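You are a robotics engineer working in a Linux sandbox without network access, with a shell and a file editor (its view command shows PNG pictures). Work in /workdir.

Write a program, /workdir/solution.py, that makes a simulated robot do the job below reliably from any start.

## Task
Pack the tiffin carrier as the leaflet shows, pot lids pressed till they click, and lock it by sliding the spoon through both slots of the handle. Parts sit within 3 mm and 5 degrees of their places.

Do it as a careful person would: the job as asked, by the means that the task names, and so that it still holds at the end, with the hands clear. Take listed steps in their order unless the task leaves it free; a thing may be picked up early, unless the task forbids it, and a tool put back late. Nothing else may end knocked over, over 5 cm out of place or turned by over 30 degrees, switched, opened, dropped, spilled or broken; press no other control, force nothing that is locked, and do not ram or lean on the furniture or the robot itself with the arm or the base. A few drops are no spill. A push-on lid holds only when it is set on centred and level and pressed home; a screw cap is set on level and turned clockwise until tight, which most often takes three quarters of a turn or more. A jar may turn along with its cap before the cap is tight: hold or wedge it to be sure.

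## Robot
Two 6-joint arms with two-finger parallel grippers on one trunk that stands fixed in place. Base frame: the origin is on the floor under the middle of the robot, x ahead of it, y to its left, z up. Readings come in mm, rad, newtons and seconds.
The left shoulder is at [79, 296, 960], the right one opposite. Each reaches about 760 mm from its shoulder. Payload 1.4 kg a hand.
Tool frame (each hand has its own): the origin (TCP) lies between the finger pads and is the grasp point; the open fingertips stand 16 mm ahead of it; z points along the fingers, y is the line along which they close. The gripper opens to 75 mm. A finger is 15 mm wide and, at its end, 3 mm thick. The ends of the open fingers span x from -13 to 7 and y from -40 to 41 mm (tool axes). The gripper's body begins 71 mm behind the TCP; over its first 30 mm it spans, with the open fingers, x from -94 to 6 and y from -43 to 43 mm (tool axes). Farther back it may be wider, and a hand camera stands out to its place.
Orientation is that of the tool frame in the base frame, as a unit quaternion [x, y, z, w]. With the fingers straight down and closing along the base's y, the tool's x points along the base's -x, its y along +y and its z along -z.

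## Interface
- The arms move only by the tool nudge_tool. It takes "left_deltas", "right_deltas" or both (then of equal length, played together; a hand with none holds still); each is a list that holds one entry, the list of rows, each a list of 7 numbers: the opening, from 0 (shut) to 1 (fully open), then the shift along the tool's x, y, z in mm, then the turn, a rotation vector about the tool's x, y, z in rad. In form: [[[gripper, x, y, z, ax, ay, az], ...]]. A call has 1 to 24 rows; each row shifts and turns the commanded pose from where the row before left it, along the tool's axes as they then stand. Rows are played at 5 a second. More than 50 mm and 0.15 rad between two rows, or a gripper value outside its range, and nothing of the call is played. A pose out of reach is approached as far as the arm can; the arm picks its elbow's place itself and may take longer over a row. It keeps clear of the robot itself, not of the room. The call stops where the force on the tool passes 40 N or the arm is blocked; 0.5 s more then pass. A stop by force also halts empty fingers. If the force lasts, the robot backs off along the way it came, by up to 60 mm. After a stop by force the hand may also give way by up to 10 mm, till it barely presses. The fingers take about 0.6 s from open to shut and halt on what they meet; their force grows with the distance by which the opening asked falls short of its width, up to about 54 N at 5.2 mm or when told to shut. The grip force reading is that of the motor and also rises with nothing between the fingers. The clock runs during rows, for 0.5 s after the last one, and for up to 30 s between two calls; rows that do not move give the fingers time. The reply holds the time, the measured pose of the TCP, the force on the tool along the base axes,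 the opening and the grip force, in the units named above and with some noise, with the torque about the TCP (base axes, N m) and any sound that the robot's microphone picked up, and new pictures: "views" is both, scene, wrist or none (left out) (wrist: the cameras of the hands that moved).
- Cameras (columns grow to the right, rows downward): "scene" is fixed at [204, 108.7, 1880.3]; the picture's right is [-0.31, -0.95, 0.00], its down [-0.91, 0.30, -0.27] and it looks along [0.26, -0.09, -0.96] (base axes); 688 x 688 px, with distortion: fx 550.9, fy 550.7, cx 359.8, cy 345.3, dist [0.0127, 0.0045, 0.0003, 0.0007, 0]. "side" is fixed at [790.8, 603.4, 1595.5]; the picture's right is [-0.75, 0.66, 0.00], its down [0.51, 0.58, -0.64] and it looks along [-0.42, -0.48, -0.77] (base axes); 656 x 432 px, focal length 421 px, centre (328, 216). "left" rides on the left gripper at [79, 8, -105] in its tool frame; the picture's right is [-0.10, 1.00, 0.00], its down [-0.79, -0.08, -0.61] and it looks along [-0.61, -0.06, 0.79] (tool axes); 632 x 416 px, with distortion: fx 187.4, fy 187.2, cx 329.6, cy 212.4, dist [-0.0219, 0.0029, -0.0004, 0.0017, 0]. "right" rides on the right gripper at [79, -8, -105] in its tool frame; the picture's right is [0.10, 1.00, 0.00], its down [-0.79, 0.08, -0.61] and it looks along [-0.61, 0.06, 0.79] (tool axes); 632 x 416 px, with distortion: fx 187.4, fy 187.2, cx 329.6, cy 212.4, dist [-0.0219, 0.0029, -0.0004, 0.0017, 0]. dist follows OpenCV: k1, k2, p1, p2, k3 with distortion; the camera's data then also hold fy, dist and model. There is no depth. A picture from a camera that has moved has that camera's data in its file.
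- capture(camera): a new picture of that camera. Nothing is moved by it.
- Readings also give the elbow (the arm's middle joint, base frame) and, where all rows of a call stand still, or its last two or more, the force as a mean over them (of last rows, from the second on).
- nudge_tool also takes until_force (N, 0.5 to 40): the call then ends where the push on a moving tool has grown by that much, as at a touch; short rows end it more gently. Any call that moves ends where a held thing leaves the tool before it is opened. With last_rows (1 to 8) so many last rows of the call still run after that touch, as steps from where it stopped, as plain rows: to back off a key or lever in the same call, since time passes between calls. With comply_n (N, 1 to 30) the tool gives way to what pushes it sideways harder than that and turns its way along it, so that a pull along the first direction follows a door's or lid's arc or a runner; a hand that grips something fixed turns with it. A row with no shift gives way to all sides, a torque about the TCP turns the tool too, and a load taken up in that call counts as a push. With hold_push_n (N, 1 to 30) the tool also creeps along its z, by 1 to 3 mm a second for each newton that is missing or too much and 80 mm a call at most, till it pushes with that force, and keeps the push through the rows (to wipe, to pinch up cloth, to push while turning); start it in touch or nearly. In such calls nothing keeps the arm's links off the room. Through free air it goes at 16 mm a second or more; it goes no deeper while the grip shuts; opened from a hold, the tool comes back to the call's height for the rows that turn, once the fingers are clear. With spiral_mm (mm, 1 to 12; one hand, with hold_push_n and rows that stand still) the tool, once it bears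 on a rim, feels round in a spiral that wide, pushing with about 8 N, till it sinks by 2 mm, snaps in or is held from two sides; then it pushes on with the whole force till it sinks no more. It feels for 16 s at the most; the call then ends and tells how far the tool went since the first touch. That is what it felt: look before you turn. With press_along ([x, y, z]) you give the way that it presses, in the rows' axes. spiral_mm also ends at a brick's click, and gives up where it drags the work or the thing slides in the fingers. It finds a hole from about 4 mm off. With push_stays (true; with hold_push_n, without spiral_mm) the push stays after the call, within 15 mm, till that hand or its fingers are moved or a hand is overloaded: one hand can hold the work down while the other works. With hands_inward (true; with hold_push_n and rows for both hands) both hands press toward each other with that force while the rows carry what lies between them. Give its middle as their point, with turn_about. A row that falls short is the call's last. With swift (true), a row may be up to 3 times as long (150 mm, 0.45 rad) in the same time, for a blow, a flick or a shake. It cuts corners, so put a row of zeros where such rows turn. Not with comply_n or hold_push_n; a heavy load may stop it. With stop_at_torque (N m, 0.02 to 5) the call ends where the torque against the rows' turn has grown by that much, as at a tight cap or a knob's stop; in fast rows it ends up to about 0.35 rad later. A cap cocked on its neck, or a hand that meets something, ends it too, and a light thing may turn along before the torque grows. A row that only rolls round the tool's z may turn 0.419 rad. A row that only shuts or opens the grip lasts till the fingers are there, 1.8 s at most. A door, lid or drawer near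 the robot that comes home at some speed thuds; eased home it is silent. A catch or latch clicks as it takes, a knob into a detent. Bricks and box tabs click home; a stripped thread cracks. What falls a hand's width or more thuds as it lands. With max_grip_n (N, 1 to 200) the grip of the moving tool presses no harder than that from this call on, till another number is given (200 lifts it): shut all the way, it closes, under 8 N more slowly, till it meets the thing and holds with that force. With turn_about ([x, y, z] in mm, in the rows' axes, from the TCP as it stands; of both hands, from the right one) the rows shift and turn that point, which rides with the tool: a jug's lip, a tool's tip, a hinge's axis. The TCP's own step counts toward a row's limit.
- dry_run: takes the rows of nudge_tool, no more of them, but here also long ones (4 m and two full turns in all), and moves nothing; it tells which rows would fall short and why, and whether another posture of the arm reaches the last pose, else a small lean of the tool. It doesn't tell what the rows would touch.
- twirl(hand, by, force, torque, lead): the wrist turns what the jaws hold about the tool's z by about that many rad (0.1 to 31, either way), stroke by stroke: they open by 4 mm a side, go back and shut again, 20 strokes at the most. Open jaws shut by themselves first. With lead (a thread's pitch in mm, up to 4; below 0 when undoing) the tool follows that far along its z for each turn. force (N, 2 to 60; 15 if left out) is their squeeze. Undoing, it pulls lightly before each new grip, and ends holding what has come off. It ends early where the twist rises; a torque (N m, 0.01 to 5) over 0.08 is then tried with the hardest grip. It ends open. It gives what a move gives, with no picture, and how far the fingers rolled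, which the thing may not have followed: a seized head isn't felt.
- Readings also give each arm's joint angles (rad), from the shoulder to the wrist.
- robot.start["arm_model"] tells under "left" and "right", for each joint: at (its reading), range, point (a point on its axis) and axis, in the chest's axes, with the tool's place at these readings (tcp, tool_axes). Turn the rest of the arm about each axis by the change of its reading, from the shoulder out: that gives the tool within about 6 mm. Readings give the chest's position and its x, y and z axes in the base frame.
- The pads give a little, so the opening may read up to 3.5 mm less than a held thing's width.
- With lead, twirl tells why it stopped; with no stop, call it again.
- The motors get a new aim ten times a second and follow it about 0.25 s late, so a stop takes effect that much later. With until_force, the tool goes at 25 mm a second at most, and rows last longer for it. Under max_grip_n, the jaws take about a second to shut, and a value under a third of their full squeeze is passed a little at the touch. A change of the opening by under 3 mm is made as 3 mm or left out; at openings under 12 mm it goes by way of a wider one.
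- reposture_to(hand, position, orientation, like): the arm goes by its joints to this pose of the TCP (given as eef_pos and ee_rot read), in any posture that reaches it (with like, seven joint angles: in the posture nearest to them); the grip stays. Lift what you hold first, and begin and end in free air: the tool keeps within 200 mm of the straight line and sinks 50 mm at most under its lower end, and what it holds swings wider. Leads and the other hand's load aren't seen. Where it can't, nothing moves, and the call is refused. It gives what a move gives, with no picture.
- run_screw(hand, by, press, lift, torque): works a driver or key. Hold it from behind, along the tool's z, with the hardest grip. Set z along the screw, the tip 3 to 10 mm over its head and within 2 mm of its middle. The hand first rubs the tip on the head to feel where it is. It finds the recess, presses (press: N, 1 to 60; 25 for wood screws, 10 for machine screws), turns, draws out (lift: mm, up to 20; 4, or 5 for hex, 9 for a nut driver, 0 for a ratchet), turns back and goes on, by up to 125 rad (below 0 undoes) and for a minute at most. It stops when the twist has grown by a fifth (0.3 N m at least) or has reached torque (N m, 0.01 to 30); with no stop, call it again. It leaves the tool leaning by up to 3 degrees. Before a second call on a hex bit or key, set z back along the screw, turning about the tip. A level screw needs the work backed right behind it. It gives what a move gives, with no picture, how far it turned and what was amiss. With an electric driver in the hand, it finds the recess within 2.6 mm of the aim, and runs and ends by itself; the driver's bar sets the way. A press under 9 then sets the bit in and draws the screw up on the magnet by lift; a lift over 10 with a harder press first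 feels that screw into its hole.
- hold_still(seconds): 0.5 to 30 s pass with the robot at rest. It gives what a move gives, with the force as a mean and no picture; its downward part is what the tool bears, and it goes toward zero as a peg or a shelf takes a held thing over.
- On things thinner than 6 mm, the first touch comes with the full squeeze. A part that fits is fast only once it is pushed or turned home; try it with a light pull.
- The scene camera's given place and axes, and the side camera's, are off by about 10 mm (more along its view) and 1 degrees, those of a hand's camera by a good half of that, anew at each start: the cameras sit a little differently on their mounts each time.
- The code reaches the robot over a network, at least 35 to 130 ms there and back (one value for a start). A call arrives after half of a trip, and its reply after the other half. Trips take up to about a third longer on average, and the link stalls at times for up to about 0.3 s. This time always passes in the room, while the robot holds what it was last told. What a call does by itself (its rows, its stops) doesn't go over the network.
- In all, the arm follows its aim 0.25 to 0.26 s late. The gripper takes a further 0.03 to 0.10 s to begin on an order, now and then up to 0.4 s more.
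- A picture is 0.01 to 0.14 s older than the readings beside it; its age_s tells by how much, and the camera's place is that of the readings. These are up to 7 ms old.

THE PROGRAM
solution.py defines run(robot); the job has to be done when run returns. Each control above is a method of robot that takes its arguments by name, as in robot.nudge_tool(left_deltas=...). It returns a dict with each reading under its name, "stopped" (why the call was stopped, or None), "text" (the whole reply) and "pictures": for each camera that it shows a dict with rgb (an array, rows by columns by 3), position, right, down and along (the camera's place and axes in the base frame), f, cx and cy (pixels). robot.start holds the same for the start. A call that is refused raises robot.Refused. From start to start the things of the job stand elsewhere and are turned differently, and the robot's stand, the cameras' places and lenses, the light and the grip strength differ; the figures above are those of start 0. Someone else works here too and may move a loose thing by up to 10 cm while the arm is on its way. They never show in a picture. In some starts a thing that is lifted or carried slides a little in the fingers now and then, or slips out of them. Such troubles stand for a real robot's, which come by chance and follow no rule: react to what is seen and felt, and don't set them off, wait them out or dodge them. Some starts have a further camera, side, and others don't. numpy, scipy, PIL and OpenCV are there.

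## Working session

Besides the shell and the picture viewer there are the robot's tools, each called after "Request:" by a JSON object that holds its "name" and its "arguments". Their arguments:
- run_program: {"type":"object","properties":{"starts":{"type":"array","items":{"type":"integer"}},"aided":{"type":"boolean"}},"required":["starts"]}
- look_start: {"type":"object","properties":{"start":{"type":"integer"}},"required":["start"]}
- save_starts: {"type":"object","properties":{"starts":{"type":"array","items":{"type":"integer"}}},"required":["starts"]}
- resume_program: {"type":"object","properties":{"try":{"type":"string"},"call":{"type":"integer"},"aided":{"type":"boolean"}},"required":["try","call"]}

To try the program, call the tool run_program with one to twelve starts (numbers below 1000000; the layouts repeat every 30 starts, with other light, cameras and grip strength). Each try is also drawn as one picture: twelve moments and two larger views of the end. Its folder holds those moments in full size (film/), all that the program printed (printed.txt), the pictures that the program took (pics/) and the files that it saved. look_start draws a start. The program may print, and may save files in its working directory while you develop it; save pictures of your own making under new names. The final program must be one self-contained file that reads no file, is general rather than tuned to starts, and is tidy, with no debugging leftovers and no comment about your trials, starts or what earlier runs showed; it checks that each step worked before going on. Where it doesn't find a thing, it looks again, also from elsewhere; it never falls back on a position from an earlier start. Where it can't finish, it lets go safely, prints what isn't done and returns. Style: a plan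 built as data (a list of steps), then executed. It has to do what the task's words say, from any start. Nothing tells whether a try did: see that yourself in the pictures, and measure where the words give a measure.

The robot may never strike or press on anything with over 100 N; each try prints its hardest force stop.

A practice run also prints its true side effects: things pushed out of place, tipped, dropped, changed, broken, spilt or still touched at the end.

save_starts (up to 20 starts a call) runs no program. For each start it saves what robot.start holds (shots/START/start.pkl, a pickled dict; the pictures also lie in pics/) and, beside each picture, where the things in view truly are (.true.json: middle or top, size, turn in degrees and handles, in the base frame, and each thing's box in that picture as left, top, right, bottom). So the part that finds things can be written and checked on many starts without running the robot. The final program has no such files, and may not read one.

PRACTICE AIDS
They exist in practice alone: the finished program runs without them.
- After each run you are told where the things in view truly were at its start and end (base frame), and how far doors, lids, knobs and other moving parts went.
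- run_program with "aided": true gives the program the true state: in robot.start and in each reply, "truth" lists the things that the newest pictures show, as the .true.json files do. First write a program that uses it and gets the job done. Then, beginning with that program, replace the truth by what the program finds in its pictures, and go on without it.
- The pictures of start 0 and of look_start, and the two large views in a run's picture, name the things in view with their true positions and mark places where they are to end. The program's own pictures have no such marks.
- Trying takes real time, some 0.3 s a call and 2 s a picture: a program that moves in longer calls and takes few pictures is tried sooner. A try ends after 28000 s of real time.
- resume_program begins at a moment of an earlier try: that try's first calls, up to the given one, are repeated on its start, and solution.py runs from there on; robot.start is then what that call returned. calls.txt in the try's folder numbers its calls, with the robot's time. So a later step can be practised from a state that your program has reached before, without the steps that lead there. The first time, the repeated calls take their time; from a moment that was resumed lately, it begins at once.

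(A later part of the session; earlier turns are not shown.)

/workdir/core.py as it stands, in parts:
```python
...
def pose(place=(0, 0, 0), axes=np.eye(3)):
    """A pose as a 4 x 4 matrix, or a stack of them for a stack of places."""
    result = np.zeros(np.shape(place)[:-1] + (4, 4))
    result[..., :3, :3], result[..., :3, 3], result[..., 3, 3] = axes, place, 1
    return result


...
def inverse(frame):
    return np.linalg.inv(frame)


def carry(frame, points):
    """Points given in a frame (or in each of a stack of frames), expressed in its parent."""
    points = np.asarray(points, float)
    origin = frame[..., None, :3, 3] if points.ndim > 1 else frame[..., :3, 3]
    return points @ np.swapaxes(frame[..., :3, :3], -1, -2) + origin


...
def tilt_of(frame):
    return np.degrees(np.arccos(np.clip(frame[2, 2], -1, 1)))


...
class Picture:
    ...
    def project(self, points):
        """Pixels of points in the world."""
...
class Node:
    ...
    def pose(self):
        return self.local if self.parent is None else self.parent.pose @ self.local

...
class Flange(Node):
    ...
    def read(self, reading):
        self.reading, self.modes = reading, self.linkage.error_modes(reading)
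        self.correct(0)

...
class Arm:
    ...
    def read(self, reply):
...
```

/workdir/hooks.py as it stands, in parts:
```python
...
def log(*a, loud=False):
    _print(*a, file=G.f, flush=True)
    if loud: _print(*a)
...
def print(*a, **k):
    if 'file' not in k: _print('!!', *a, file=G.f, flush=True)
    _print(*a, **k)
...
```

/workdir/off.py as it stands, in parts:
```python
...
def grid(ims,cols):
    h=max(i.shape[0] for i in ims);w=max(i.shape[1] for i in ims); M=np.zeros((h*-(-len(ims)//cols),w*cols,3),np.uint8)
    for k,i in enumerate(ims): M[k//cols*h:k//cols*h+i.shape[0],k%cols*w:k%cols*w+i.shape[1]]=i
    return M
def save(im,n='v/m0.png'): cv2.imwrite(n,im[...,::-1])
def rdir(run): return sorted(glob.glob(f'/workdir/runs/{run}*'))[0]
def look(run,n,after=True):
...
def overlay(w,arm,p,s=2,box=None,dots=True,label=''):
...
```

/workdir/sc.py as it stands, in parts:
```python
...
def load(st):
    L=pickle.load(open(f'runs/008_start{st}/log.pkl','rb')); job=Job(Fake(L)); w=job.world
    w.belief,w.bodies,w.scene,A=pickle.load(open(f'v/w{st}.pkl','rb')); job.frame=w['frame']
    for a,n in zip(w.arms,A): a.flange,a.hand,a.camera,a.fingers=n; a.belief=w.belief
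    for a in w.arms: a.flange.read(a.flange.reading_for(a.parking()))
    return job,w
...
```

View /workdir/v/a213.png

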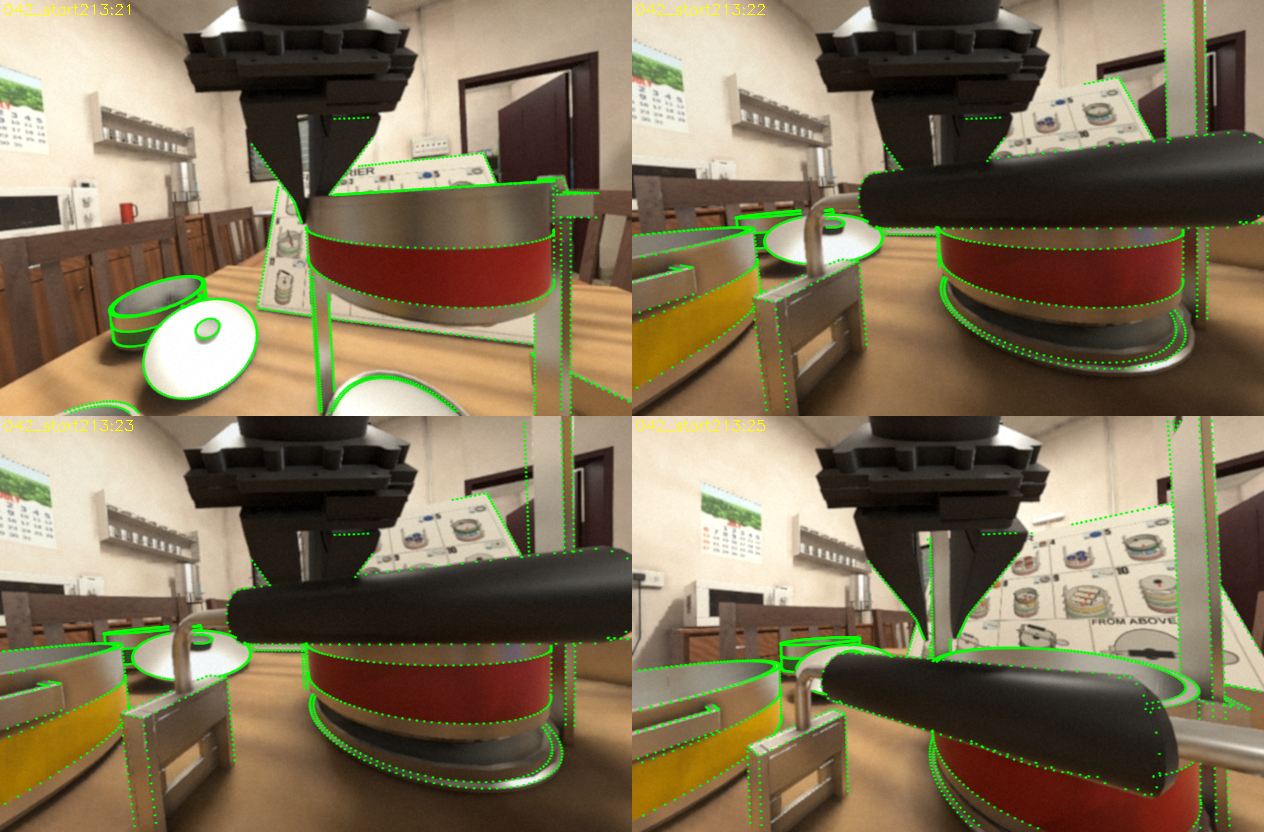

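```bash
cd /workdir && cat off.py; cat hooks.py | head -120
```

```text
# offline access to the dumps: from off import *
import sys,types,glob,io
core=types.ModuleType('core'); sys.modules['core']=core
exec(open('/workdir/core.py').read()+open('/workdir/hooks.py').read().replace("\nwrap(","\n0 and wrap("),core.__dict__)
from core import *
def grid(ims,cols):
    h=max(i.shape[0] for i in ims);w=max(i.shape[1] for i in ims); M=np.zeros((h*-(-len(ims)//cols),w*cols,3),np.uint8)
    for k,i in enumerate(ims): M[k//cols*h:k//cols*h+i.shape[0],k%cols*w:k%cols*w+i.shape[1]]=i
    return M
def save(im,n='v/m0.png'): cv2.imwrite(n,im[...,::-1])
def rdir(run): return sorted(glob.glob(f'/workdir/runs/{run}*'))[0]
def look(run,n,after=True):
    "world, arm, picture (with rgb), truth of look n"
    d=rdir(run); z,data,truth=pickle.load(open(f'{d}/L{n:03d}.pkl','rb')); w,arm=pickle.loads(zlib.decompress(z))
    p=Picture(data); p.rgb=np.asarray(data['rgb'])[...,:3]; p.pose=(arm.camera if arm else w.scene).pose; p.block_out(arm.hulls() if arm else [])
    if after:
        C,B,A=pickle.load(open(f'{d}/P{n:03d}.pkl','rb'))
        if arm: arm.hand.local=inverse(arm.flange.pose)@A[0]; arm.camera.local=inverse(A[0])@C; arm.fingers.own_shape=gripper_shape(arm.gap,arm.sign)
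        p.pose=C
        for b,(_,T,b.seen,b.support) in zip(w.bodies,B): b.parent=None; b.local=T
    return w,arm,p,truth
def overlay(w,arm,p,s=2,box=None,dots=True,label=''):
    x0,y0,x1,y1=box or (0,0,p.width,p.height)
    im=cv2.resize(np.ascontiguousarray(p.rgb[y0:y1,x0:x1]),None,fx=s,fy=s,interpolation=cv2.INTER_CUBIC)
    if dots:
        class C: pose=p.pose
        S=Sighting(w.belief,p,C,w.bodies,arm and arm.fingers); S.pick_edges()
        for b,(P,_) in S.edges.items():
            for u in (p.project(carry(b.pose,P))-[x0,y0]+.5)*s-.5: cv2.circle(im,(int(u[0]*16),int(u[1]*16)),10 if s<3 else 14,(0,255,0),-1,cv2.LINE_AA,4)
    if arm: im=np.ascontiguousarray(im[::-1,::-1])
    cv2.putText(im,str(label),(3,14),0,.5,(255,255,0)); return im
def state(run,k): return pickle.loads(zlib.decompress(open(f'{rdir(run)}/S{k:02d}.bin','rb').read()))[0]
def ortho(p,T,O,U,V,ru,rv,s=4,label=''):
    u,vv=np.meshgrid(np.arange(ru[0],ru[1],1/s),np.arange(rv[1],rv[0],-1/s))
    P=carry(T,(np.array(O,float)+u[...,None]*U+vv[...,None]*V).reshape(-1,3)).reshape(u.shape+(3,))
    im=cv2.remap(p.rgb,p.project(P).astype(np.float32),None,cv2.INTER_CUBIC); st=10
    for a in range(-(-ru[0]//st)*st,ru[1],st):
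        x=int(round((a-ru[0])*s))
        if a%20==0 or s>4: cv2.putText(im,str(a),(x+2,10),0,.33,(0,255,255))
        for b in range(-(-rv[0]//st)*st,rv[1],st):
            y=int(round((rv[1]-b)*s)); im[max(y-1,0):y+1,max(x-1,0):x+1]=(0,255,0)
    for b in range(-(-rv[0]//st)*st,rv[1],st): cv2.putText(im,str(b),(0,int((rv[1]-b)*s)-2),0,.33,(0,255,255))
    cv2.putText(im,str(label),(25,25),0,.4,(255,255,0)); return im
def square(b): return min(b.pose@HALF_TURNS,key=lambda f:abs(yaw_of(f)))


# ================= DEV HOOKS =================
import pickle, time, base64, zlib, traceback, os
np.set_printoptions(precision=1, suppress=True, linewidth=200)
_print = print
class G: T = {}; robot = None; calls = 0; looks = 0; f = None; t0 = time.time(); last = None; limit = 9999; fails = 0
def log(*a, loud=False):
    _print(*a, file=G.f, flush=True)
    if loud: _print(*a)
class Proxy:
    start = property(lambda s: G.robot.start)
    def __getattr__(s, name):
        if name.startswith('__'): raise AttributeError(name)
        def call(**k):
            if G.calls > G.limit: raise Abort('too many calls')
            t = time.time(); r = getattr(G.robot, name)(**k); u = G.T.setdefault(name[:3], [0, 0]); G.dt = time.time() - t; u[0] += 1; u[1] += round(time.time() - t, 1); G.calls += 1; G.last = r
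            if name == 'capture': G.data = r['pictures'][k['camera']]
            return r
        return call
import sys, types
_m = sys.modules.get('core') if __name__ == 'core' else types.ModuleType('core')
for _k, _v in list(globals().items()):
    if isinstance(_v, type) and _v.__module__ == __name__: _v.__module__ = 'core'; setattr(_m, _k, _v)
sys.modules['core'] = _m
Body.__getstate__ = lambda b: {**b.__dict__, 'own_shape': b.own_shape if b.name == 'fingers' else None}
def _set(b, d):
    b.__dict__.update(d); b.own_shape = {n: s for n, s, _ in THINGS}.get(b.name, d.get('own_shape', d.get('shape')))
def _sets(s, d): s.__dict__.update({'scale': np.ones(3), 'gripped': s, **d})
Shape.__setstate__ = _sets
Body.__setstate__ = _set
def six(T): v = to_vector(T); return np.r_[v[:3], np.degrees(v[3:])]
def wrap(cls, name, after=None, before=None):
    f = getattr(cls, name)
    def g(*a, **k):
        if before: before(*a, **k)
        try: r = f(*a, **k)
        except Setback as e:
            if after and name in ('play',): after('STOP ' + str(e), *a, **k)
            raise
        if after: after(r, *a, **k)
        return r
    setattr(cls, name, g)
BASEKEYS = ('stopped', 'text', 'time_s', 'pictures', 'chest')
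TN = {'pot': 'chutney pot', 'roll': 'pitha roll', 'divider': 'cross divider', 'white laddoo': 'white coconut laddoo', 'handle': 'carrier handle', 'spoon': 'locking spoon'}
def true_of(b, truth=None):
    c = [t for t in truth or G.last.get('truth', ()) if t['name'] == TN.get(b.name, b.name)]
    if not c: return ''
    t = min(c, key=lambda t: np.linalg.norm(t['centre'] - b.pose[:3, 3])); return 'T[%d %d %d y%d t%d]' % (*t['centre'], t['yaw'], t['tilt'])
def v(a, n=1): return '[' + ' '.join(f'{x:.{n}f}' for x in a) + ']'
def a_play(r, arm, commands, **k):
    c = commands[-1]; rd = arm.flange.reading; L = G.last
    extra = {a: b for a, b in L.items() if not a.startswith(BASEKEYS + ('left_', 'right_', 'truth')) and 'allow' not in a}
    log(f'   c{G.calls} {arm.side[0]}{len(commands)} t{L["time_s"]:.1f} r{G.dt:.1f}', v(arm.pose[:3, 3]), 'lag', v(c[:3, 3] - rd[:3, 3]), '%.1f' % apart(c, rd)[1], 'F', v(arm.force, 0), f'g{arm.gap}/{L[arm.side + "_finger_force"]:.0f}', true_of(arm.load) if arm.load else '', r or '', extra or '', k or '')
    if r: log(L['text'][:1500])
wrap(Arm, 'play', a_play)
def a_creep(r, arm, target, *a, **k): m = arm.miss(target); log('   creep ->', v(m[:3]), v(np.degrees(m[3:])), '' if r else 'SHORT')
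wrap(Arm, 'creep', a_creep)
def b_sight(w, picture, arm=None):
    G.before = {b: b.local.copy() for b in w.bodies}; G.hb = arm.pose if arm else None; G.looks += 1
    if DUMP:
        rob = w.robot; pickle.dump((zlib.compress(pickle.dumps((w, arm))), G.data, G.last.get('truth')), open(f'L{G.looks:03d}.pkl', 'wb'))
def a_sight(r, w, picture, arm=None):
    txt = ''
    for b in w.bodies:
        d = six(inverse(G.before[b]) @ b.local)
        if b in G.focus or (b.seen > 100 and b.support < .25): txt += f' | {b.name} {b.seen:.0f} s{b.support:.2f} c{-1 if b.colour is None else b.colour:.1f} d{v(d)}'
    log(f'  LOOK {G.looks} c{G.calls}', arm.side[0] + ' hand%s fg%.2f' % (v(six(inverse(G.hb) @ arm.pose)), arm.fingers.support) if arm else 'scene', txt)
    if DUMP: pickle.dump((picture.pose, [(b.name, b.pose, b.seen, b.support) for b in w.bodies], arm and (arm.pose, arm.gap, arm.sign)), open(f'P{G.looks:03d}.pkl', 'wb'))
G.focus = ()
wrap(World, 'sight', a_sight, b_sight)
wrap(Job, 'watch', None, lambda job, arm, *b, **k: setattr(G, 'focus', b))
wrap(World, 'locate', None, lambda w, s, p: log(' locate', [b.name for b in s] if len(s) < 9 else 'all', len(p)))
def describe(T):
    z = T[:3, 2]; y = T[:3, 1]; h = np.degrees(np.arctan2(-y[0], y[1])); zz = inverse(turn(Z, h))[:3, :3] @ z
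    return 'h%.0f p%.0f r%.0f' % (h, np.degrees(np.arcsin(zz[0])), np.degrees(np.arcsin(y[2])))
G.quiet = False
def a_choose(way, job, step, *a, **k):
    if G.quiet: return
    log(f' WAY {step.name} {way.arm.side} cost {way.cost:.1f} drop {way.drop} from', way.part.pose[:3, 3], 'pick', describe(way.origin @ way.grip), 'put', describe(job.goal(step) @ way.put_turn @ way.grip), 'grip', way.grip[:3, 3])
wrap(Job, 'choose', a_choose)
def a_reh(r, job, place, limit): log(' REHEARSE', v(six(place)), '%.1f' % r, 'cpu %.0f' % time.process_time())
_reh = Job.rehearse
def rehearse(job, step, place, limit=np.inf):
    G.quiet = True; r = _reh(job, step, place, limit); G.quiet = False; a_reh(r, job, place, limit); return r
Job.rehearse = rehearse
_lay = Job.layover
def layover(job, way, step):
    G.quiet = True; r = _lay(job, way, step); G.quiet = False
    if r: log(' LAYOVER', r.place[:3, 3], loud=True)
    return r
Job.layover = layover
wrap(Job, 'misfit', lambda r, job, part, step: log('  MISFIT', part.name, v(r), v(six(inverse(job.goal(step)) @ part.pose))))
def print(*a, **k):
    if 'file' not in k: _print('!!', *a, file=G.f, flush=True)
    _print(*a, **k)
def tpose(t): return pose(t['centre']) @ turn(Z, t['yaw'])
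def report(job, step):
    F = job.frame.pose; txt = ''
    log('  FRAME', v(six(F)), *[f'| {b.name} {v(six(inverse(F) @ b.pose))} {true_of(b)}' for b in job.packed][-2:])
    truth = (G.last or {}).get('truth') or ()
    if step.action != 'pack' or not job.packed or not truth: return
    b = job.packed[-1]; ref = [t for t in truth if t['name'] == ('red tin' if step.name.startswith('pot') or step.name == 'green tin' else 'green tin')]
    mine = [t for t in truth if t['name'] == TN.get(b.name, b.name)]
    if mine and ref:
        t = min(mine, key=lambda t: np.linalg.norm(t['centre'] - b.pose[:3, 3])); R = pose(ref[0]['centre']) @ turn(Z, (ref[0]['yaw'] + 180) % 180 - 90)
        log('  TRUE', b.name, v(carry(inverse(R), t['centre'])), 'yaw %.0f tilt %.0f' % ((t['yaw'] - yaw_of(R)) % 180 - 90, t['tilt']), 'basetilt', ref[0]['tilt'], 'est', v(six(inverse(job.goal(step)) @ b.pose)), 'goal', v(step.place[:3, 3]))
class Abort(Exception): pass
Job.ATTEMPTS = 4
def run(robot):
    G.robot = robot; G.f = open('log.txt', 'w'); first = 0
    key = round(robot.start['left_eef_pos'][0] + robot.start['right_eef_pos'][1], 1); steps = SUBSETS.get(key, SUBSETS[None])
    log('BEGIN', time.time(), key, steps)
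    try:
        if STATE: job, first, G.calls, G.looks = pickle.loads(zlib.decompress(base64.b64decode(STATE)))
        else: job = Job(Proxy())
        G.limit = G.calls + 150 + 27 * len([k for k in steps if k >= first])
        for k in [k for k in steps if k >= first]:
            open(f'S{k:02d}.bin', 'wb').write(zlib.compress(pickle.dumps((job, k, G.calls, G.looks))))
            log(f'STEP {k} {PLAN[k].name} call {G.calls} real {time.time() - G.t0:.0f} cpu {time.process_time():.0f}', {a: (b[0], round(b[1])) for a, b in G.T.items()})
```

```bash
cd /workdir && export OMP_NUM_THREADS=1 && cat > z1.py <<'E'
from off import *
ims=[]
for r,n,box in (('042_start213',22,(290,230,590,400)),('042_start224',16,(200,230,500,400)),('042_start224',25,(200,230,500,400))):
    w,arm,p,_=look(r,n)
    for d in (False,True): ims.append(overlay(w,arm,p,2.2,box,d,f'{r}:{n}'))
save(grid(ims,2))
E
python3 z1.py
```

```text
(no output)
```

View /workdir/v/m0.png

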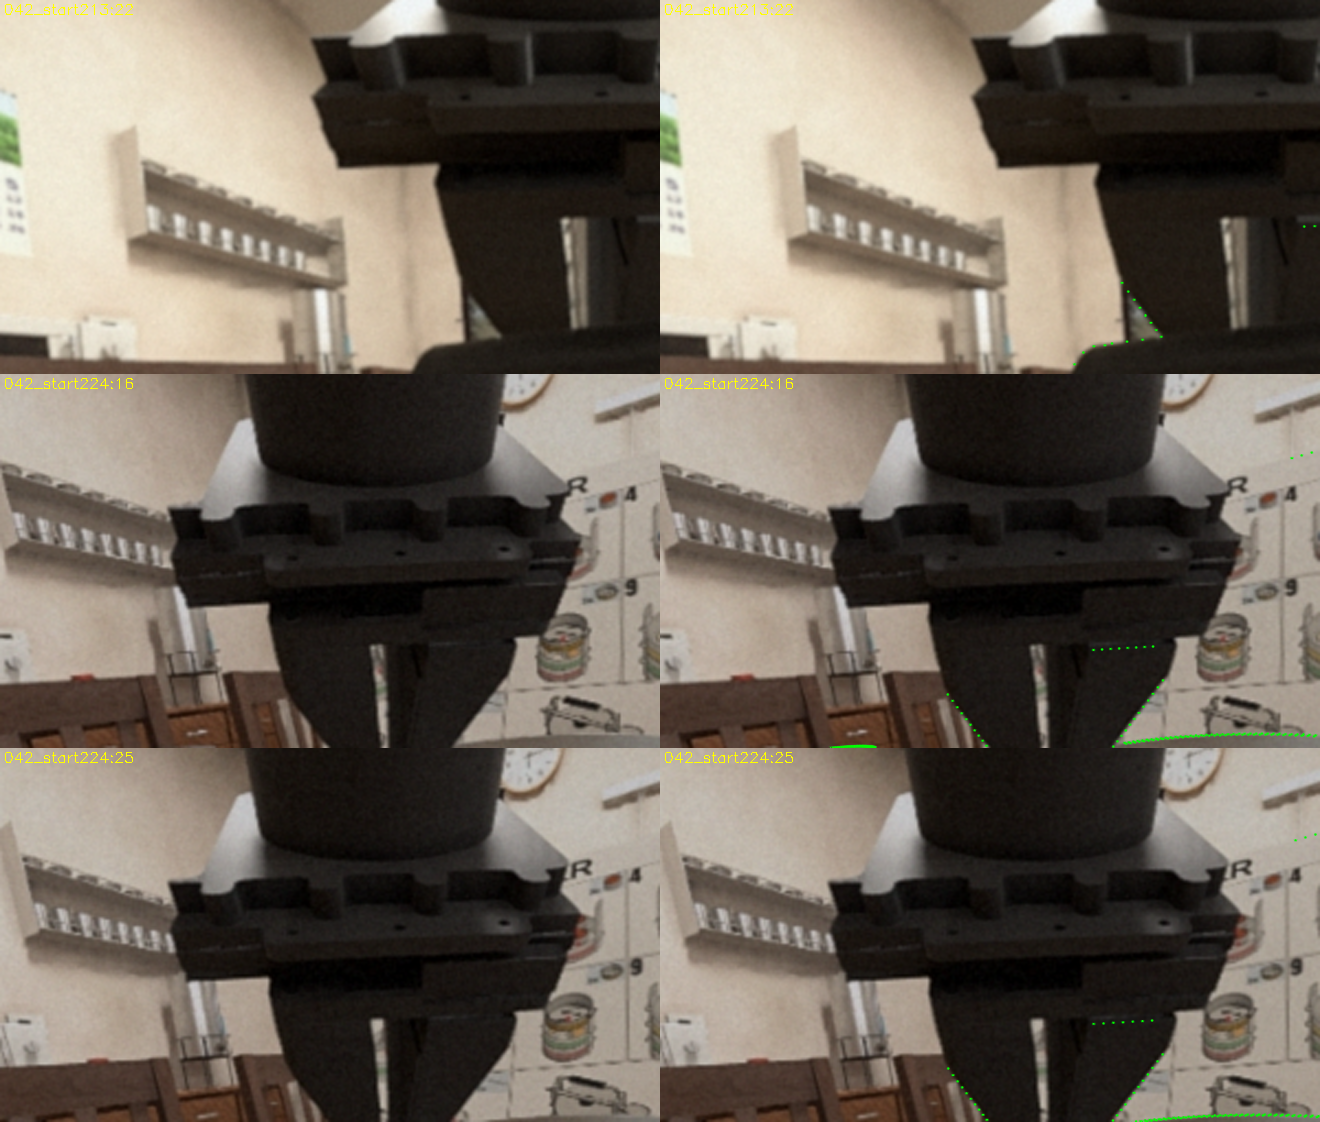

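```bash
cd /workdir && export OMP_NUM_THREADS=1 && cat > z1.py <<'E'
from off import *
ims=[]
for r,n in (('042_start213',22),('042_start224',16),('042_start224',25),('042_start212',15)):
    w,arm,p,_=look(r,n)
    c=p.project(w['frame'].pose[:3,3][None])[0]; x=int(np.clip(c[0],150,p.width-150)); y=int(np.clip(c[1]-25,75,p.height-75))
    for d in (False,True): ims.append(overlay(w,arm,p,2.2,(x-150,y-75,x+150,y+75),d,f'{r}:{n}'))
save(grid(ims,2))
E
python3 z1.py
```

```text
(no output)
```

View /workdir/v/m0.png

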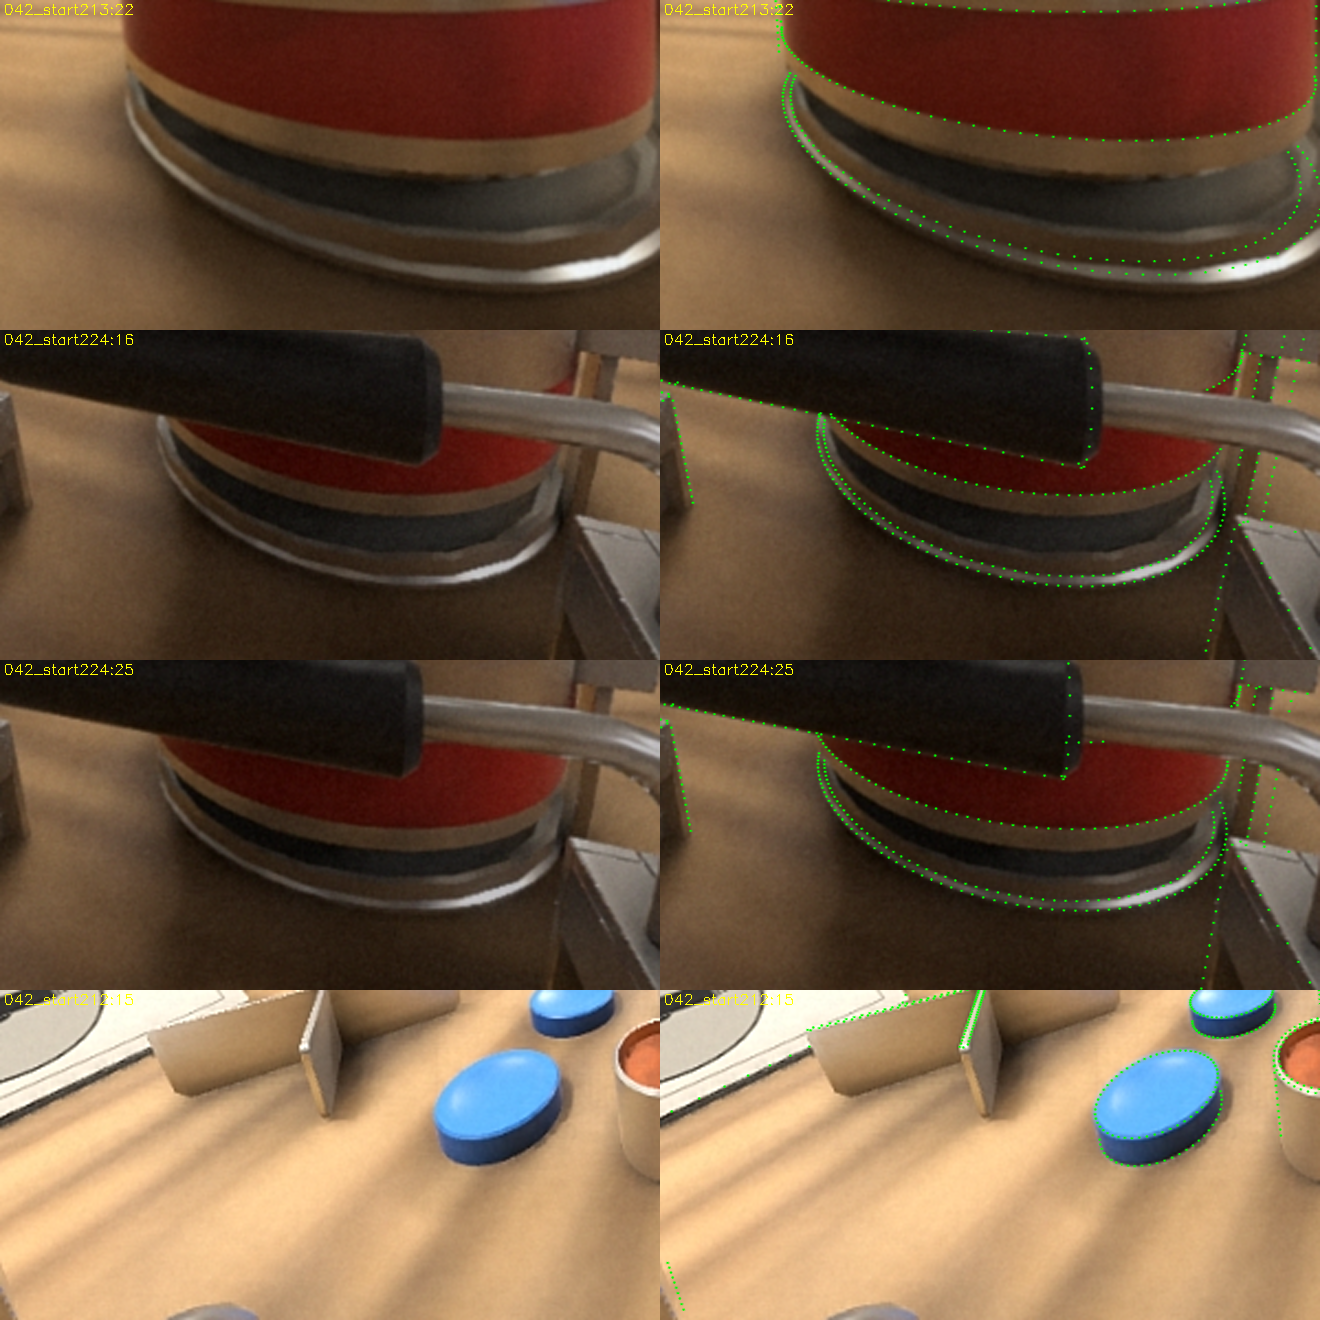

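```bash
cd /workdir && export OMP_NUM_THREADS=1 && cat > z2.py <<'E'
from off import *
import re
# unrolled views of the ring: for looks with the frame empty, the grey level along rays in (r,z), near side
ims=[]
for r in ('042_start212','042_start215','042_start228','042_start234','042_start235','042_start224','042_start213'):
    L=open(rdir(r)+'/log.txt').read().split('STEP 2')[0]
    for n in [int(m) for m in re.findall(r'LOOK (\d+) c\d+ [lr] ',L)]:
        C,B,A=pickle.load(open(f'{rdir(r)}/P{n:03d}.pkl','rb'))
        F=[b for b in B if b[0]=='frame'][0]
        e=carry(inverse(F[1]),C[:3,3]); d=np.hypot(*e[:2])
        if F[2]>500: print(r,n,'dist %.0f h %.0f az %.0f seen %.0f s %.2f'%(d,e[2],np.degrees(np.arctan2(e[1],e[0])),F[2],F[3]), 'z %.1f tilt %.1f'%(F[1][2,3],tilt_of(F[1])))
E
python3 z2.py
```

```text
!! 042_start212 2 dist 380 h 343 az 124 seen 641 s 0.34 z 759.0 tilt 0.1
042_start212 2 dist 380 h 343 az 124 seen 641 s 0.34 z 759.0 tilt 0.1
!! 042_start212 3 dist 150 h 305 az 29 seen 1461 s 0.39 z 758.9 tilt 0.2
042_start212 3 dist 150 h 305 az 29 seen 1461 s 0.39 z 758.9 tilt 0.2
!! 042_start212 4 dist 140 h 308 az 31 seen 1429 s 0.39 z 758.9 tilt 0.3
042_start212 4 dist 140 h 308 az 31 seen 1429 s 0.39 z 758.9 tilt 0.3
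!! 042_start212 5 dist 139 h 253 az 31 seen 1618 s 0.42 z 767.1 tilt 0.8
042_start212 5 dist 139 h 253 az 31 seen 1618 s 0.42 z 767.1 tilt 0.8
!! 042_start212 6 dist 139 h 253 az 31 seen 1608 s 0.41 z 771.5 tilt 0.5
042_start212 6 dist 139 h 253 az 31 seen 1608 s 0.41 z 771.5 tilt 0.5
!! 042_start212 7 dist 134 h 285 az 30 seen 1549 s 0.41 z 758.9 tilt 0.1
042_start212 7 dist 134 h 285 az 30 seen 1549 s 0.41 z 758.9 tilt 0.1
!! 042_start212 10 dist 214 h 258 az 13 seen 564 s 0.46 z 758.9 tilt 0.1
042_start212 10 dist 214 h 258 az 13 seen 564 s 0.46 z 758.9 tilt 0.1
!! 042_start212 11 dist 143 h 258 az 20 seen 933 s 0.44 z 759.0 tilt 0.1
042_start212 11 dist 143 h 258 az 20 seen 933 s 0.44 z 759.0 tilt 0.1
!! 042_start212 12 dist 139 h 239 az 21 seen 994 s 0.46 z 759.0 tilt 0.2
042_start212 12 dist 139 h 239 az 21 seen 994 s 0.46 z 759.0 tilt 0.2
!! 042_start212 13 dist 138 h 99 az 21 seen 638 s 0.36 z 759.0 tilt 0.2
042_start212 13 dist 138 h 99 az 21 seen 638 s 0.36 z 759.0 tilt 0.2
!! 042_start212 14 dist 140 h 115 az 22 seen 656 s 0.29 z 759.1 tilt 0.2
042_start212 14 dist 140 h 115 az 22 seen 656 s 0.29 z 759.1 tilt 0.2
!! 042_start215 2 dist 418 h 339 az 130 seen 537 s 0.34 z 759.1 tilt 0.1
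042_start215 2 dist 418 h 339 az 130 seen 537 s 0.34 z 759.1 tilt 0.1
!! 042_start215 3 dist 151 h 289 az 30 seen 1424 s 0.34 z 759.1 tilt 0.1
042_start215 3 dist 151 h 289 az 30 seen 1424 s 0.34 z 759.1 tilt 0.1
!! 042_start215 4 dist 154 h 284 az 30 seen 1446 s 0.35 z 759.2 tilt 0.1
042_start215 4 dist 154 h 284 az 30 seen 1446 s 0.35 z 759.2 tilt 0.1
!! 042_start215 5 dist 151 h 229 az 29 seen 1701 s 0.36 z 767.5 tilt 1.4
042_start215 5 dist 151 h 229 az 29 seen 1701 s 0.36 z 767.5 tilt 1.4
!! 042_start215 6 dist 151 h 229 az 30 seen 1712 s 0.34 z 769.7 tilt 0.6
042_start215 6 dist 151 h 229 az 30 seen 1712 s 0.34 z 769.7 tilt 0.6
!! 042_start215 7 dist 143 h 262 az 30 seen 1483 s 0.32 z 759.0 tilt 0.2
042_start215 7 dist 143 h 262 az 30 seen 1483 s 0.32 z 759.0 tilt 0.2
!! 042_start215 10 dist 231 h 229 az 7 seen 901 s 0.35 z 758.9 tilt 0.2
042_start215 10 dist 231 h 229 az 7 seen 901 s 0.35 z 758.9 tilt 0.2
!! 042_start215 11 dist 154 h 231 az 10 seen 1013 s 0.41 z 759.0 tilt 0.2
042_start215 11 dist 154 h 231 az 10 seen 1013 s 0.41 z 759.0 tilt 0.2
!! 042_start215 12 dist 151 h 208 az 9 seen 1162 s 0.37 z 759.0 tilt 0.2
042_start215 12 dist 151 h 208 az 9 seen 1162 s 0.37 z 759.0 tilt 0.2
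!! 042_start215 13 dist 151 h 69 az 8 seen 717 s 0.32 z 759.2 tilt 0.3
042_start215 13 dist 151 h 69 az 8 seen 717 s 0.32 z 759.2 tilt 0.3
!! 042_start215 14 dist 145 h 92 az 9 seen 1013 s 0.43 z 759.3 tilt 0.3
042_start215 14 dist 145 h 92 az 9 seen 1013 s 0.43 z 759.3 tilt 0.3
!! 042_start228 2 dist 395 h 347 az 127 seen 772 s 0.37 z 759.0 tilt 0.2
042_start228 2 dist 395 h 347 az 127 seen 772 s 0.37 z 759.0 tilt 0.2
!! 042_start228 3 dist 125 h 303 az 32 seen 1437 s 0.41 z 758.9 tilt 0.3
042_start228 3 dist 125 h 303 az 32 seen 1437 s 0.41 z 758.9 tilt 0.3
!! 042_start228 4 dist 141 h 302 az 31 seen 1450 s 0.41 z 758.8 tilt 0.3
042_start228 4 dist 141 h 302 az 31 seen 1450 s 0.41 z 758.8 tilt 0.3
!! 042_start228 5 dist 141 h 250 az 32 seen 1639 s 0.39 z 769.1 tilt 0.9
042_start228 5 dist 141 h 250 az 32 seen 1639 s 0.39 z 769.1 tilt 0.9
!! 042_start228 6 dist 142 h 249 az 33 seen 1636 s 0.40 z 769.0 tilt 1.3
042_start228 6 dist 142 h 249 az 33 seen 1636 s 0.40 z 769.0 tilt 1.3
!! 042_start228 7 dist 137 h 285 az 32 seen 1548 s 0.41 z 759.0 tilt 0.1
042_start228 7 dist 137 h 285 az 32 seen 1548 s 0.41 z 759.0 tilt 0.1
!! 042_start228 10 dist 200 h 284 az -43 seen 776 s 0.44 z 759.0 tilt 0.3
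042_start228 10 dist 200 h 284 az -43 seen 776 s 0.44 z 759.0 tilt 0.3
!! 042_start228 11 dist 151 h 284 az -65 seen 789 s 0.44 z 758.9 tilt 0.3
042_start228 11 dist 151 h 284 az -65 seen 789 s 0.44 z 758.9 tilt 0.3
!! 042_start228 12 dist 151 h 263 az -65 seen 853 s 0.48 z 758.9 tilt 0.3
042_start228 12 dist 151 h 263 az -65 seen 853 s 0.48 z 758.9 tilt 0.3
!! 042_start228 13 dist 147 h 125 az -66 seen 868 s 0.33 z 758.8 tilt 0.3
042_start228 13 dist 147 h 125 az -66 seen 868 s 0.33 z 758.8 tilt 0.3
!! 042_start228 14 dist 146 h 143 az -66 seen 871 s 0.36 z 758.8 tilt 0.2
042_start228 14 dist 146 h 143 az -66 seen 871 s 0.36 z 758.8 tilt 0.2
!! 042_start234 3 dist 456 h 341 az -136 seen 797 s 0.44 z 759.0 tilt 0.3
042_start234 3 dist 456 h 341 az -136 seen 797 s 0.44 z 759.0 tilt 0.3
!! 042_start234 5 dist 367 h 305 az -119 seen 1214 s 0.38 z 758.9 tilt 0.3
042_start234 5 dist 367 h 305 az -119 seen 1214 s 0.38 z 758.9 tilt 0.3
!! 042_start234 6 dist 167 h 260 az 151 seen 1323 s 0.44 z 758.8 tilt 0.5
042_start234 6 dist 167 h 260 az 151 seen 1323 s 0.44 z 758.8 tilt 0.5
!! 042_start234 7 dist 166 h 259 az 152 seen 1285 s 0.44 z 758.8 tilt 0.5
042_start234 7 dist 166 h 259 az 152 seen 1285 s 0.44 z 758.8 tilt 0.5
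!! 042_start234 8 dist 165 h 207 az 153 seen 1687 s 0.46 z 764.5 tilt 1.3
042_start234 8 dist 165 h 207 az 153 seen 1687 s 0.46 z 764.5 tilt 1.3
!! 042_start234 9 dist 165 h 209 az 154 seen 1694 s 0.50 z 768.6 tilt 0.4
042_start234 9 dist 165 h 209 az 154 seen 1694 s 0.50 z 768.6 tilt 0.4
!! 042_start234 10 dist 156 h 245 az 153 seen 1036 s 0.48 z 759.0 tilt 0.2
042_start234 10 dist 156 h 245 az 153 seen 1036 s 0.48 z 759.0 tilt 0.2
!! 042_start234 14 dist 240 h 232 az -172 seen 928 s 0.40 z 758.8 tilt 0.3
042_start234 14 dist 240 h 232 az -172 seen 928 s 0.40 z 758.8 tilt 0.3
!! 042_start234 15 dist 162 h 231 az -167 seen 1121 s 0.43 z 758.7 tilt 0.4
042_start234 15 dist 162 h 231 az -167 seen 1121 s 0.43 z 758.7 tilt 0.4
!! 042_start234 16 dist 161 h 209 az -168 seen 1191 s 0.42 z 758.7 tilt 0.5
042_start234 16 dist 161 h 209 az -168 seen 1191 s 0.42 z 758.7 tilt 0.5
!! 042_start234 17 dist 163 h 68 az -169 seen 768 s 0.33 z 758.8 tilt 0.7
042_start234 17 dist 163 h 68 az -169 seen 768 s 0.33 z 758.8 tilt 0.7
!! 042_start234 18 dist 154 h 95 az -168 seen 1001 s 0.42 z 758.9 tilt 0.6
042_start234 18 dist 154 h 95 az -168 seen 1001 s 0.42 z 758.9 tilt 0.6
!! 042_start235 2 dist 456 h 339 az 134 seen 510 s 0.32 z 759.0 tilt 0.1
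042_start235 2 dist 456 h 339 az 134 seen 510 s 0.32 z 759.0 tilt 0.1
!! 042_start235 3 dist 130 h 260 az 31 seen 976 s 0.41 z 759.0 tilt 0.1
042_start235 3 dist 130 h 260 az 31 seen 976 s 0.41 z 759.0 tilt 0.1
!! 042_start235 4 dist 152 h 260 az 30 seen 1136 s 0.36 z 759.0 tilt 0.2
042_start235 4 dist 152 h 260 az 30 seen 1136 s 0.36 z 759.0 tilt 0.2
!! 042_start235 5 dist 150 h 205 az 29 seen 1584 s 0.38 z 768.8 tilt 1.3
042_start235 5 dist 150 h 205 az 29 seen 1584 s 0.38 z 768.8 tilt 1.3
!! 042_start235 6 dist 149 h 207 az 30 seen 1548 s 0.35 z 766.2 tilt 0.8
042_start235 6 dist 149 h 207 az 30 seen 1548 s 0.35 z 766.2 tilt 0.8
!! 042_start235 7 dist 140 h 241 az 28 seen 935 s 0.40 z 759.0 tilt 0.0
042_start235 7 dist 140 h 241 az 28 seen 935 s 0.40 z 759.0 tilt 0.0
!! 042_start235 11 dist 227 h 237 az 0 seen 785 s 0.35 z 758.8 tilt 0.2
042_start235 11 dist 227 h 237 az 0 seen 785 s 0.35 z 758.8 tilt 0.2
!! 042_start235 12 dist 146 h 237 az -0 seen 941 s 0.43 z 758.8 tilt 0.5
042_start235 12 dist 146 h 237 az -0 seen 941 s 0.43 z 758.8 tilt 0.5
!! 042_start235 13 dist 145 h 224 az -1 seen 1134 s 0.41 z 758.7 tilt 0.5
042_start235 13 dist 145 h 224 az -1 seen 1134 s 0.41 z 758.7 tilt 0.5
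!! 042_start235 14 dist 141 h 85 az 1 seen 804 s 0.31 z 758.6 tilt 0.5
042_start235 14 dist 141 h 85 az 1 seen 804 s 0.31 z 758.6 tilt 0.5
!! 042_start235 15 dist 139 h 100 az 1 seen 862 s 0.34 z 758.5 tilt 0.4
042_start235 15 dist 139 h 100 az 1 seen 862 s 0.34 z 758.5 tilt 0.4
!! 042_start224 2 dist 337 h 349 az 145 seen 565 s 0.30 z 759.0 tilt 0.1
042_start224 2 dist 337 h 349 az 145 seen 565 s 0.30 z 759.0 tilt 0.1
!! 042_start224 3 dist 462 h 333 az -125 seen 938 s 0.30 z 759.0 tilt 0.3
042_start224 3 dist 462 h 333 az -125 seen 938 s 0.30 z 759.0 tilt 0.3
!! 042_start224 5 dist 382 h 300 az -113 seen 1351 s 0.28 z 759.0 tilt 0.3
042_start224 5 dist 382 h 300 az -113 seen 1351 s 0.28 z 759.0 tilt 0.3
!! 042_start224 6 dist 159 h 311 az 149 seen 1403 s 0.32 z 758.9 tilt 0.4
042_start224 6 dist 159 h 311 az 149 seen 1403 s 0.32 z 758.9 tilt 0.4
!! 042_start224 7 dist 156 h 313 az 148 seen 1395 s 0.31 z 758.9 tilt 0.4
042_start224 7 dist 156 h 313 az 148 seen 1395 s 0.31 z 758.9 tilt 0.4
!! 042_start224 8 dist 155 h 257 az 149 seen 1584 s 0.35 z 768.2 tilt 1.7
042_start224 8 dist 155 h 257 az 149 seen 1584 s 0.35 z 768.2 tilt 1.7
!! 042_start224 9 dist 155 h 257 az 148 seen 1582 s 0.36 z 768.7 tilt 0.6
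042_start224 9 dist 155 h 257 az 148 seen 1582 s 0.36 z 768.7 tilt 0.6
!! 042_start224 10 dist 151 h 293 az 148 seen 1488 s 0.34 z 759.0 tilt 0.1
042_start224 10 dist 151 h 293 az 148 seen 1488 s 0.34 z 759.0 tilt 0.1
!! 042_start224 13 dist 236 h 262 az -166 seen 905 s 0.33 z 759.0 tilt 0.2
042_start224 13 dist 236 h 262 az -166 seen 905 s 0.33 z 759.0 tilt 0.2
!! 042_start224 14 dist 158 h 266 az -159 seen 1138 s 0.33 z 759.0 tilt 0.3
042_start224 14 dist 158 h 266 az -159 seen 1138 s 0.33 z 759.0 tilt 0.3
!! 042_start224 15 dist 158 h 242 az -160 seen 1248 s 0.35 z 758.9 tilt 0.4
042_start224 15 dist 158 h 242 az -160 seen 1248 s 0.35 z 758.9 tilt 0.4
!! 042_start224 16 dist 152 h 104 az -161 seen 845 s 0.34 z 758.9 tilt 0.4
042_start224 16 dist 152 h 104 az -161 seen 845 s 0.34 z 758.9 tilt 0.4
!! 042_start224 17 dist 152 h 121 az -154 seen 986 s 0.35 z 758.8 tilt 0.4
042_start224 17 dist 152 h 121 az -154 seen 986 s 0.35 z 758.8 tilt 0.4
!! 042_start224 18 dist 154 h 145 az -155 seen 1166 s 0.29 z 758.8 tilt 0.4
042_start224 18 dist 154 h 145 az -155 seen 1166 s 0.29 z 758.8 tilt 0.4
!! 042_start224 19 dist 228 h 263 az -162 seen 1095 s 0.42 z 758.8 tilt 0.4
042_start224 19 dist 228 h 263 az -162 seen 1095 s 0.42 z 758.8 tilt 0.4
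!! 042_start224 20 dist 237 h 263 az -166 seen 774 s 0.30 z 758.8 tilt 0.4
042_start224 20 dist 237 h 263 az -166 seen 774 s 0.30 z 758.8 tilt 0.4
!! 042_start224 21 dist 240 h 262 az -168 seen 736 s 0.30 z 758.8 tilt 0.4
042_start224 21 dist 240 h 262 az -168 seen 736 s 0.30 z 758.8 tilt 0.4
!! 042_start224 22 dist 158 h 263 az -161 seen 1116 s 0.29 z 758.8 tilt 0.3
042_start224 22 dist 158 h 263 az -161 seen 1116 s 0.29 z 758.8 tilt 0.3
!! 042_start224 23 dist 160 h 263 az -165 seen 1130 s 0.33 z 758.8 tilt 0.3
042_start224 23 dist 160 h 263 az -165 seen 1130 s 0.33 z 758.8 tilt 0.3
!! 042_start224 24 dist 159 h 240 az -162 seen 1226 s 0.34 z 758.7 tilt 0.4
042_start224 24 dist 159 h 240 az -162 seen 1226 s 0.34 z 758.7 tilt 0.4
!! 042_start224 25 dist 155 h 101 az -161 seen 802 s 0.37 z 758.7 tilt 0.3
042_start224 25 dist 155 h 101 az -161 seen 802 s 0.37 z 758.7 tilt 0.3
!! 042_start224 26 dist 153 h 120 az -161 seen 1049 s 0.30 z 758.7 tilt 0.4
042_start224 26 dist 153 h 120 az -161 seen 1049 s 0.30 z 758.7 tilt 0.4
!! 042_start213 3 dist 469 h 344 az -134 seen 581 s 0.34 z 759.0 tilt 0.1
042_start213 3 dist 469 h 344 az -134 seen 581 s 0.34 z 759.0 tilt 0.1
!! 042_start213 5 dist 411 h 305 az -115 seen 862 s 0.35 z 758.9 tilt 0.3
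042_start213 5 dist 411 h 305 az -115 seen 862 s 0.35 z 758.9 tilt 0.3
!! 042_start213 6 dist 154 h 255 az 150 seen 1212 s 0.32 z 759.1 tilt 0.2
042_start213 6 dist 154 h 255 az 150 seen 1212 s 0.32 z 759.1 tilt 0.2
!! 042_start213 7 dist 149 h 259 az 148 seen 965 s 0.31 z 759.1 tilt 0.3
042_start213 7 dist 149 h 259 az 148 seen 965 s 0.31 z 759.1 tilt 0.3
!! 042_start213 8 dist 150 h 203 az 146 seen 1504 s 0.37 z 768.4 tilt 1.5
042_start213 8 dist 150 h 203 az 146 seen 1504 s 0.37 z 768.4 tilt 1.5
!! 042_start213 9 dist 150 h 202 az 146 seen 1510 s 0.37 z 768.0 tilt 0.9
042_start213 9 dist 150 h 202 az 146 seen 1510 s 0.37 z 768.0 tilt 0.9
!! 042_start213 10 dist 142 h 239 az 144 seen 848 s 0.33 z 759.0 tilt 0.1
042_start213 10 dist 142 h 239 az 144 seen 848 s 0.33 z 759.0 tilt 0.1
!! 042_start213 14 dist 226 h 232 az -174 seen 826 s 0.23 z 759.0 tilt 0.1
042_start213 14 dist 226 h 232 az -174 seen 826 s 0.23 z 759.0 tilt 0.1
!! 042_start213 15 dist 225 h 231 az -173 seen 825 s 0.30 z 758.8 tilt 0.3
042_start213 15 dist 225 h 231 az -173 seen 825 s 0.30 z 758.8 tilt 0.3
!! 042_start213 16 dist 226 h 230 az -173 seen 826 s 0.32 z 758.5 tilt 0.7
042_start213 16 dist 226 h 230 az -173 seen 826 s 0.32 z 758.5 tilt 0.7
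!! 042_start213 17 dist 227 h 230 az -173 seen 823 s 0.32 z 758.4 tilt 0.8
042_start213 17 dist 227 h 230 az -173 seen 823 s 0.32 z 758.4 tilt 0.8
!! 042_start213 18 dist 226 h 232 az -174 seen 834 s 0.28 z 758.8 tilt 0.3
042_start213 18 dist 226 h 232 az -174 seen 834 s 0.28 z 758.8 tilt 0.3
!! 042_start213 19 dist 226 h 232 az -173 seen 824 s 0.31 z 758.8 tilt 0.4
042_start213 19 dist 226 h 232 az -173 seen 824 s 0.31 z 758.8 tilt 0.4
!! 042_start213 20 dist 146 h 233 az -171 seen 927 s 0.37 z 758.0 tilt 0.6
042_start213 20 dist 146 h 233 az -171 seen 927 s 0.37 z 758.0 tilt 0.6
!! 042_start213 21 dist 147 h 210 az -173 seen 1035 s 0.33 z 757.8 tilt 0.5
042_start213 21 dist 147 h 210 az -173 seen 1035 s 0.33 z 757.8 tilt 0.5
!! 042_start213 22 dist 143 h 72 az -172 seen 765 s 0.26 z 757.2 tilt 0.4
042_start213 22 dist 143 h 72 az -172 seen 765 s 0.26 z 757.2 tilt 0.4
!! 042_start213 23 dist 142 h 71 az 180 seen 831 s 0.32 z 757.7 tilt 0.5
042_start213 23 dist 142 h 71 az 180 seen 831 s 0.32 z 757.7 tilt 0.5
!! 042_start213 24 dist 135 h 90 az -170 seen 819 s 0.33 z 757.6 tilt 0.5
042_start213 24 dist 135 h 90 az -170 seen 819 s 0.33 z 757.6 tilt 0.5
!! 042_start213 25 dist 135 h 90 az -170 seen 818 s 0.33 z 757.6 tilt 0.5
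042_start213 25 dist 135 h 90 az -170 seen 818 s 0.33 z 757.6 tilt 0.5
!! 042_start213 26 dist 138 h 114 az -180 seen 1133 s 0.21 z 757.6 tilt 0.5
042_start213 26 dist 138 h 114 az -180 seen 1133 s 0.21 z 757.6 tilt 0.5
!! 042_start213 27 dist 220 h 233 az 180 seen 858 s 0.20 z 757.6 tilt 0.5
042_start213 27 dist 220 h 233 az 180 seen 858 s 0.20 z 757.6 tilt 0.5
!! 042_start213 28 dist 228 h 232 az 180 seen 827 s 0.28 z 757.6 tilt 0.5
042_start213 28 dist 228 h 232 az 180 seen 827 s 0.28 z 757.6 tilt 0.5
!! 042_start213 29 dist 230 h 231 az 177 seen 827 s 0.33 z 757.4 tilt 0.6
042_start213 29 dist 230 h 231 az 177 seen 827 s 0.33 z 757.4 tilt 0.6
!! 042_start213 30 dist 145 h 232 az 178 seen 971 s 0.38 z 757.4 tilt 0.5
042_start213 30 dist 145 h 232 az 178 seen 971 s 0.38 z 757.4 tilt 0.5
!! 042_start213 31 dist 144 h 211 az 178 seen 1103 s 0.38 z 757.1 tilt 0.4
042_start213 31 dist 144 h 211 az 178 seen 1103 s 0.38 z 757.1 tilt 0.4
!! 042_start213 32 dist 149 h 71 az 179 seen 704 s 0.24 z 757.3 tilt 0.4
042_start213 32 dist 149 h 71 az 179 seen 704 s 0.24 z 757.3 tilt 0.4
!! 042_start213 33 dist 141 h 71 az 175 seen 808 s 0.27 z 757.0 tilt 0.5
042_start213 33 dist 141 h 71 az 175 seen 808 s 0.27 z 757.0 tilt 0.5
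!! 042_start213 34 dist 141 h 68 az 176 seen 735 s 0.30 z 757.0 tilt 0.6
042_start213 34 dist 141 h 68 az 176 seen 735 s 0.30 z 757.0 tilt 0.6
!! 042_start213 35 dist 141 h 68 az 176 seen 734 s 0.31 z 756.9 tilt 0.7
042_start213 35 dist 141 h 68 az 176 seen 734 s 0.31 z 756.9 tilt 0.7
!! 042_start213 36 dist 137 h 92 az -179 seen 836 s 0.25 z 756.9 tilt 0.5
042_start213 36 dist 137 h 92 az -179 seen 836 s 0.25 z 756.9 tilt 0.5
!! 042_start213 37 dist 139 h 93 az -178 seen 847 s 0.30 z 756.9 tilt 0.4
042_start213 37 dist 139 h 93 az -178 seen 847 s 0.30 z 756.9 tilt 0.4
!! 042_start213 38 dist 130 h 141 az 154 seen 640 s 0.15 z 756.9 tilt 0.5
042_start213 38 dist 130 h 141 az 154 seen 640 s 0.15 z 756.9 tilt 0.5
!! 042_start213 39 dist 133 h 141 az 153 seen 598 s 0.33 z 756.9 tilt 0.5
042_start213 39 dist 133 h 141 az 153 seen 598 s 0.33 z 756.9 tilt 0.5
!! 042_start213 41 dist 210 h 254 az 164 seen 543 s 0.35 z 756.9 tilt 0.5
042_start213 41 dist 210 h 254 az 164 seen 543 s 0.35 z 756.9 tilt 0.5
!! 042_start213 42 dist 136 h 253 az 155 seen 855 s 0.33 z 756.9 tilt 0.5
042_start213 42 dist 136 h 253 az 155 seen 855 s 0.33 z 756.9 tilt 0.5
!! 042_start213 43 dist 135 h 232 az 154 seen 907 s 0.30 z 756.9 tilt 0.5
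042_start213 43 dist 135 h 232 az 154 seen 907 s 0.30 z 756.9 tilt 0.5
```

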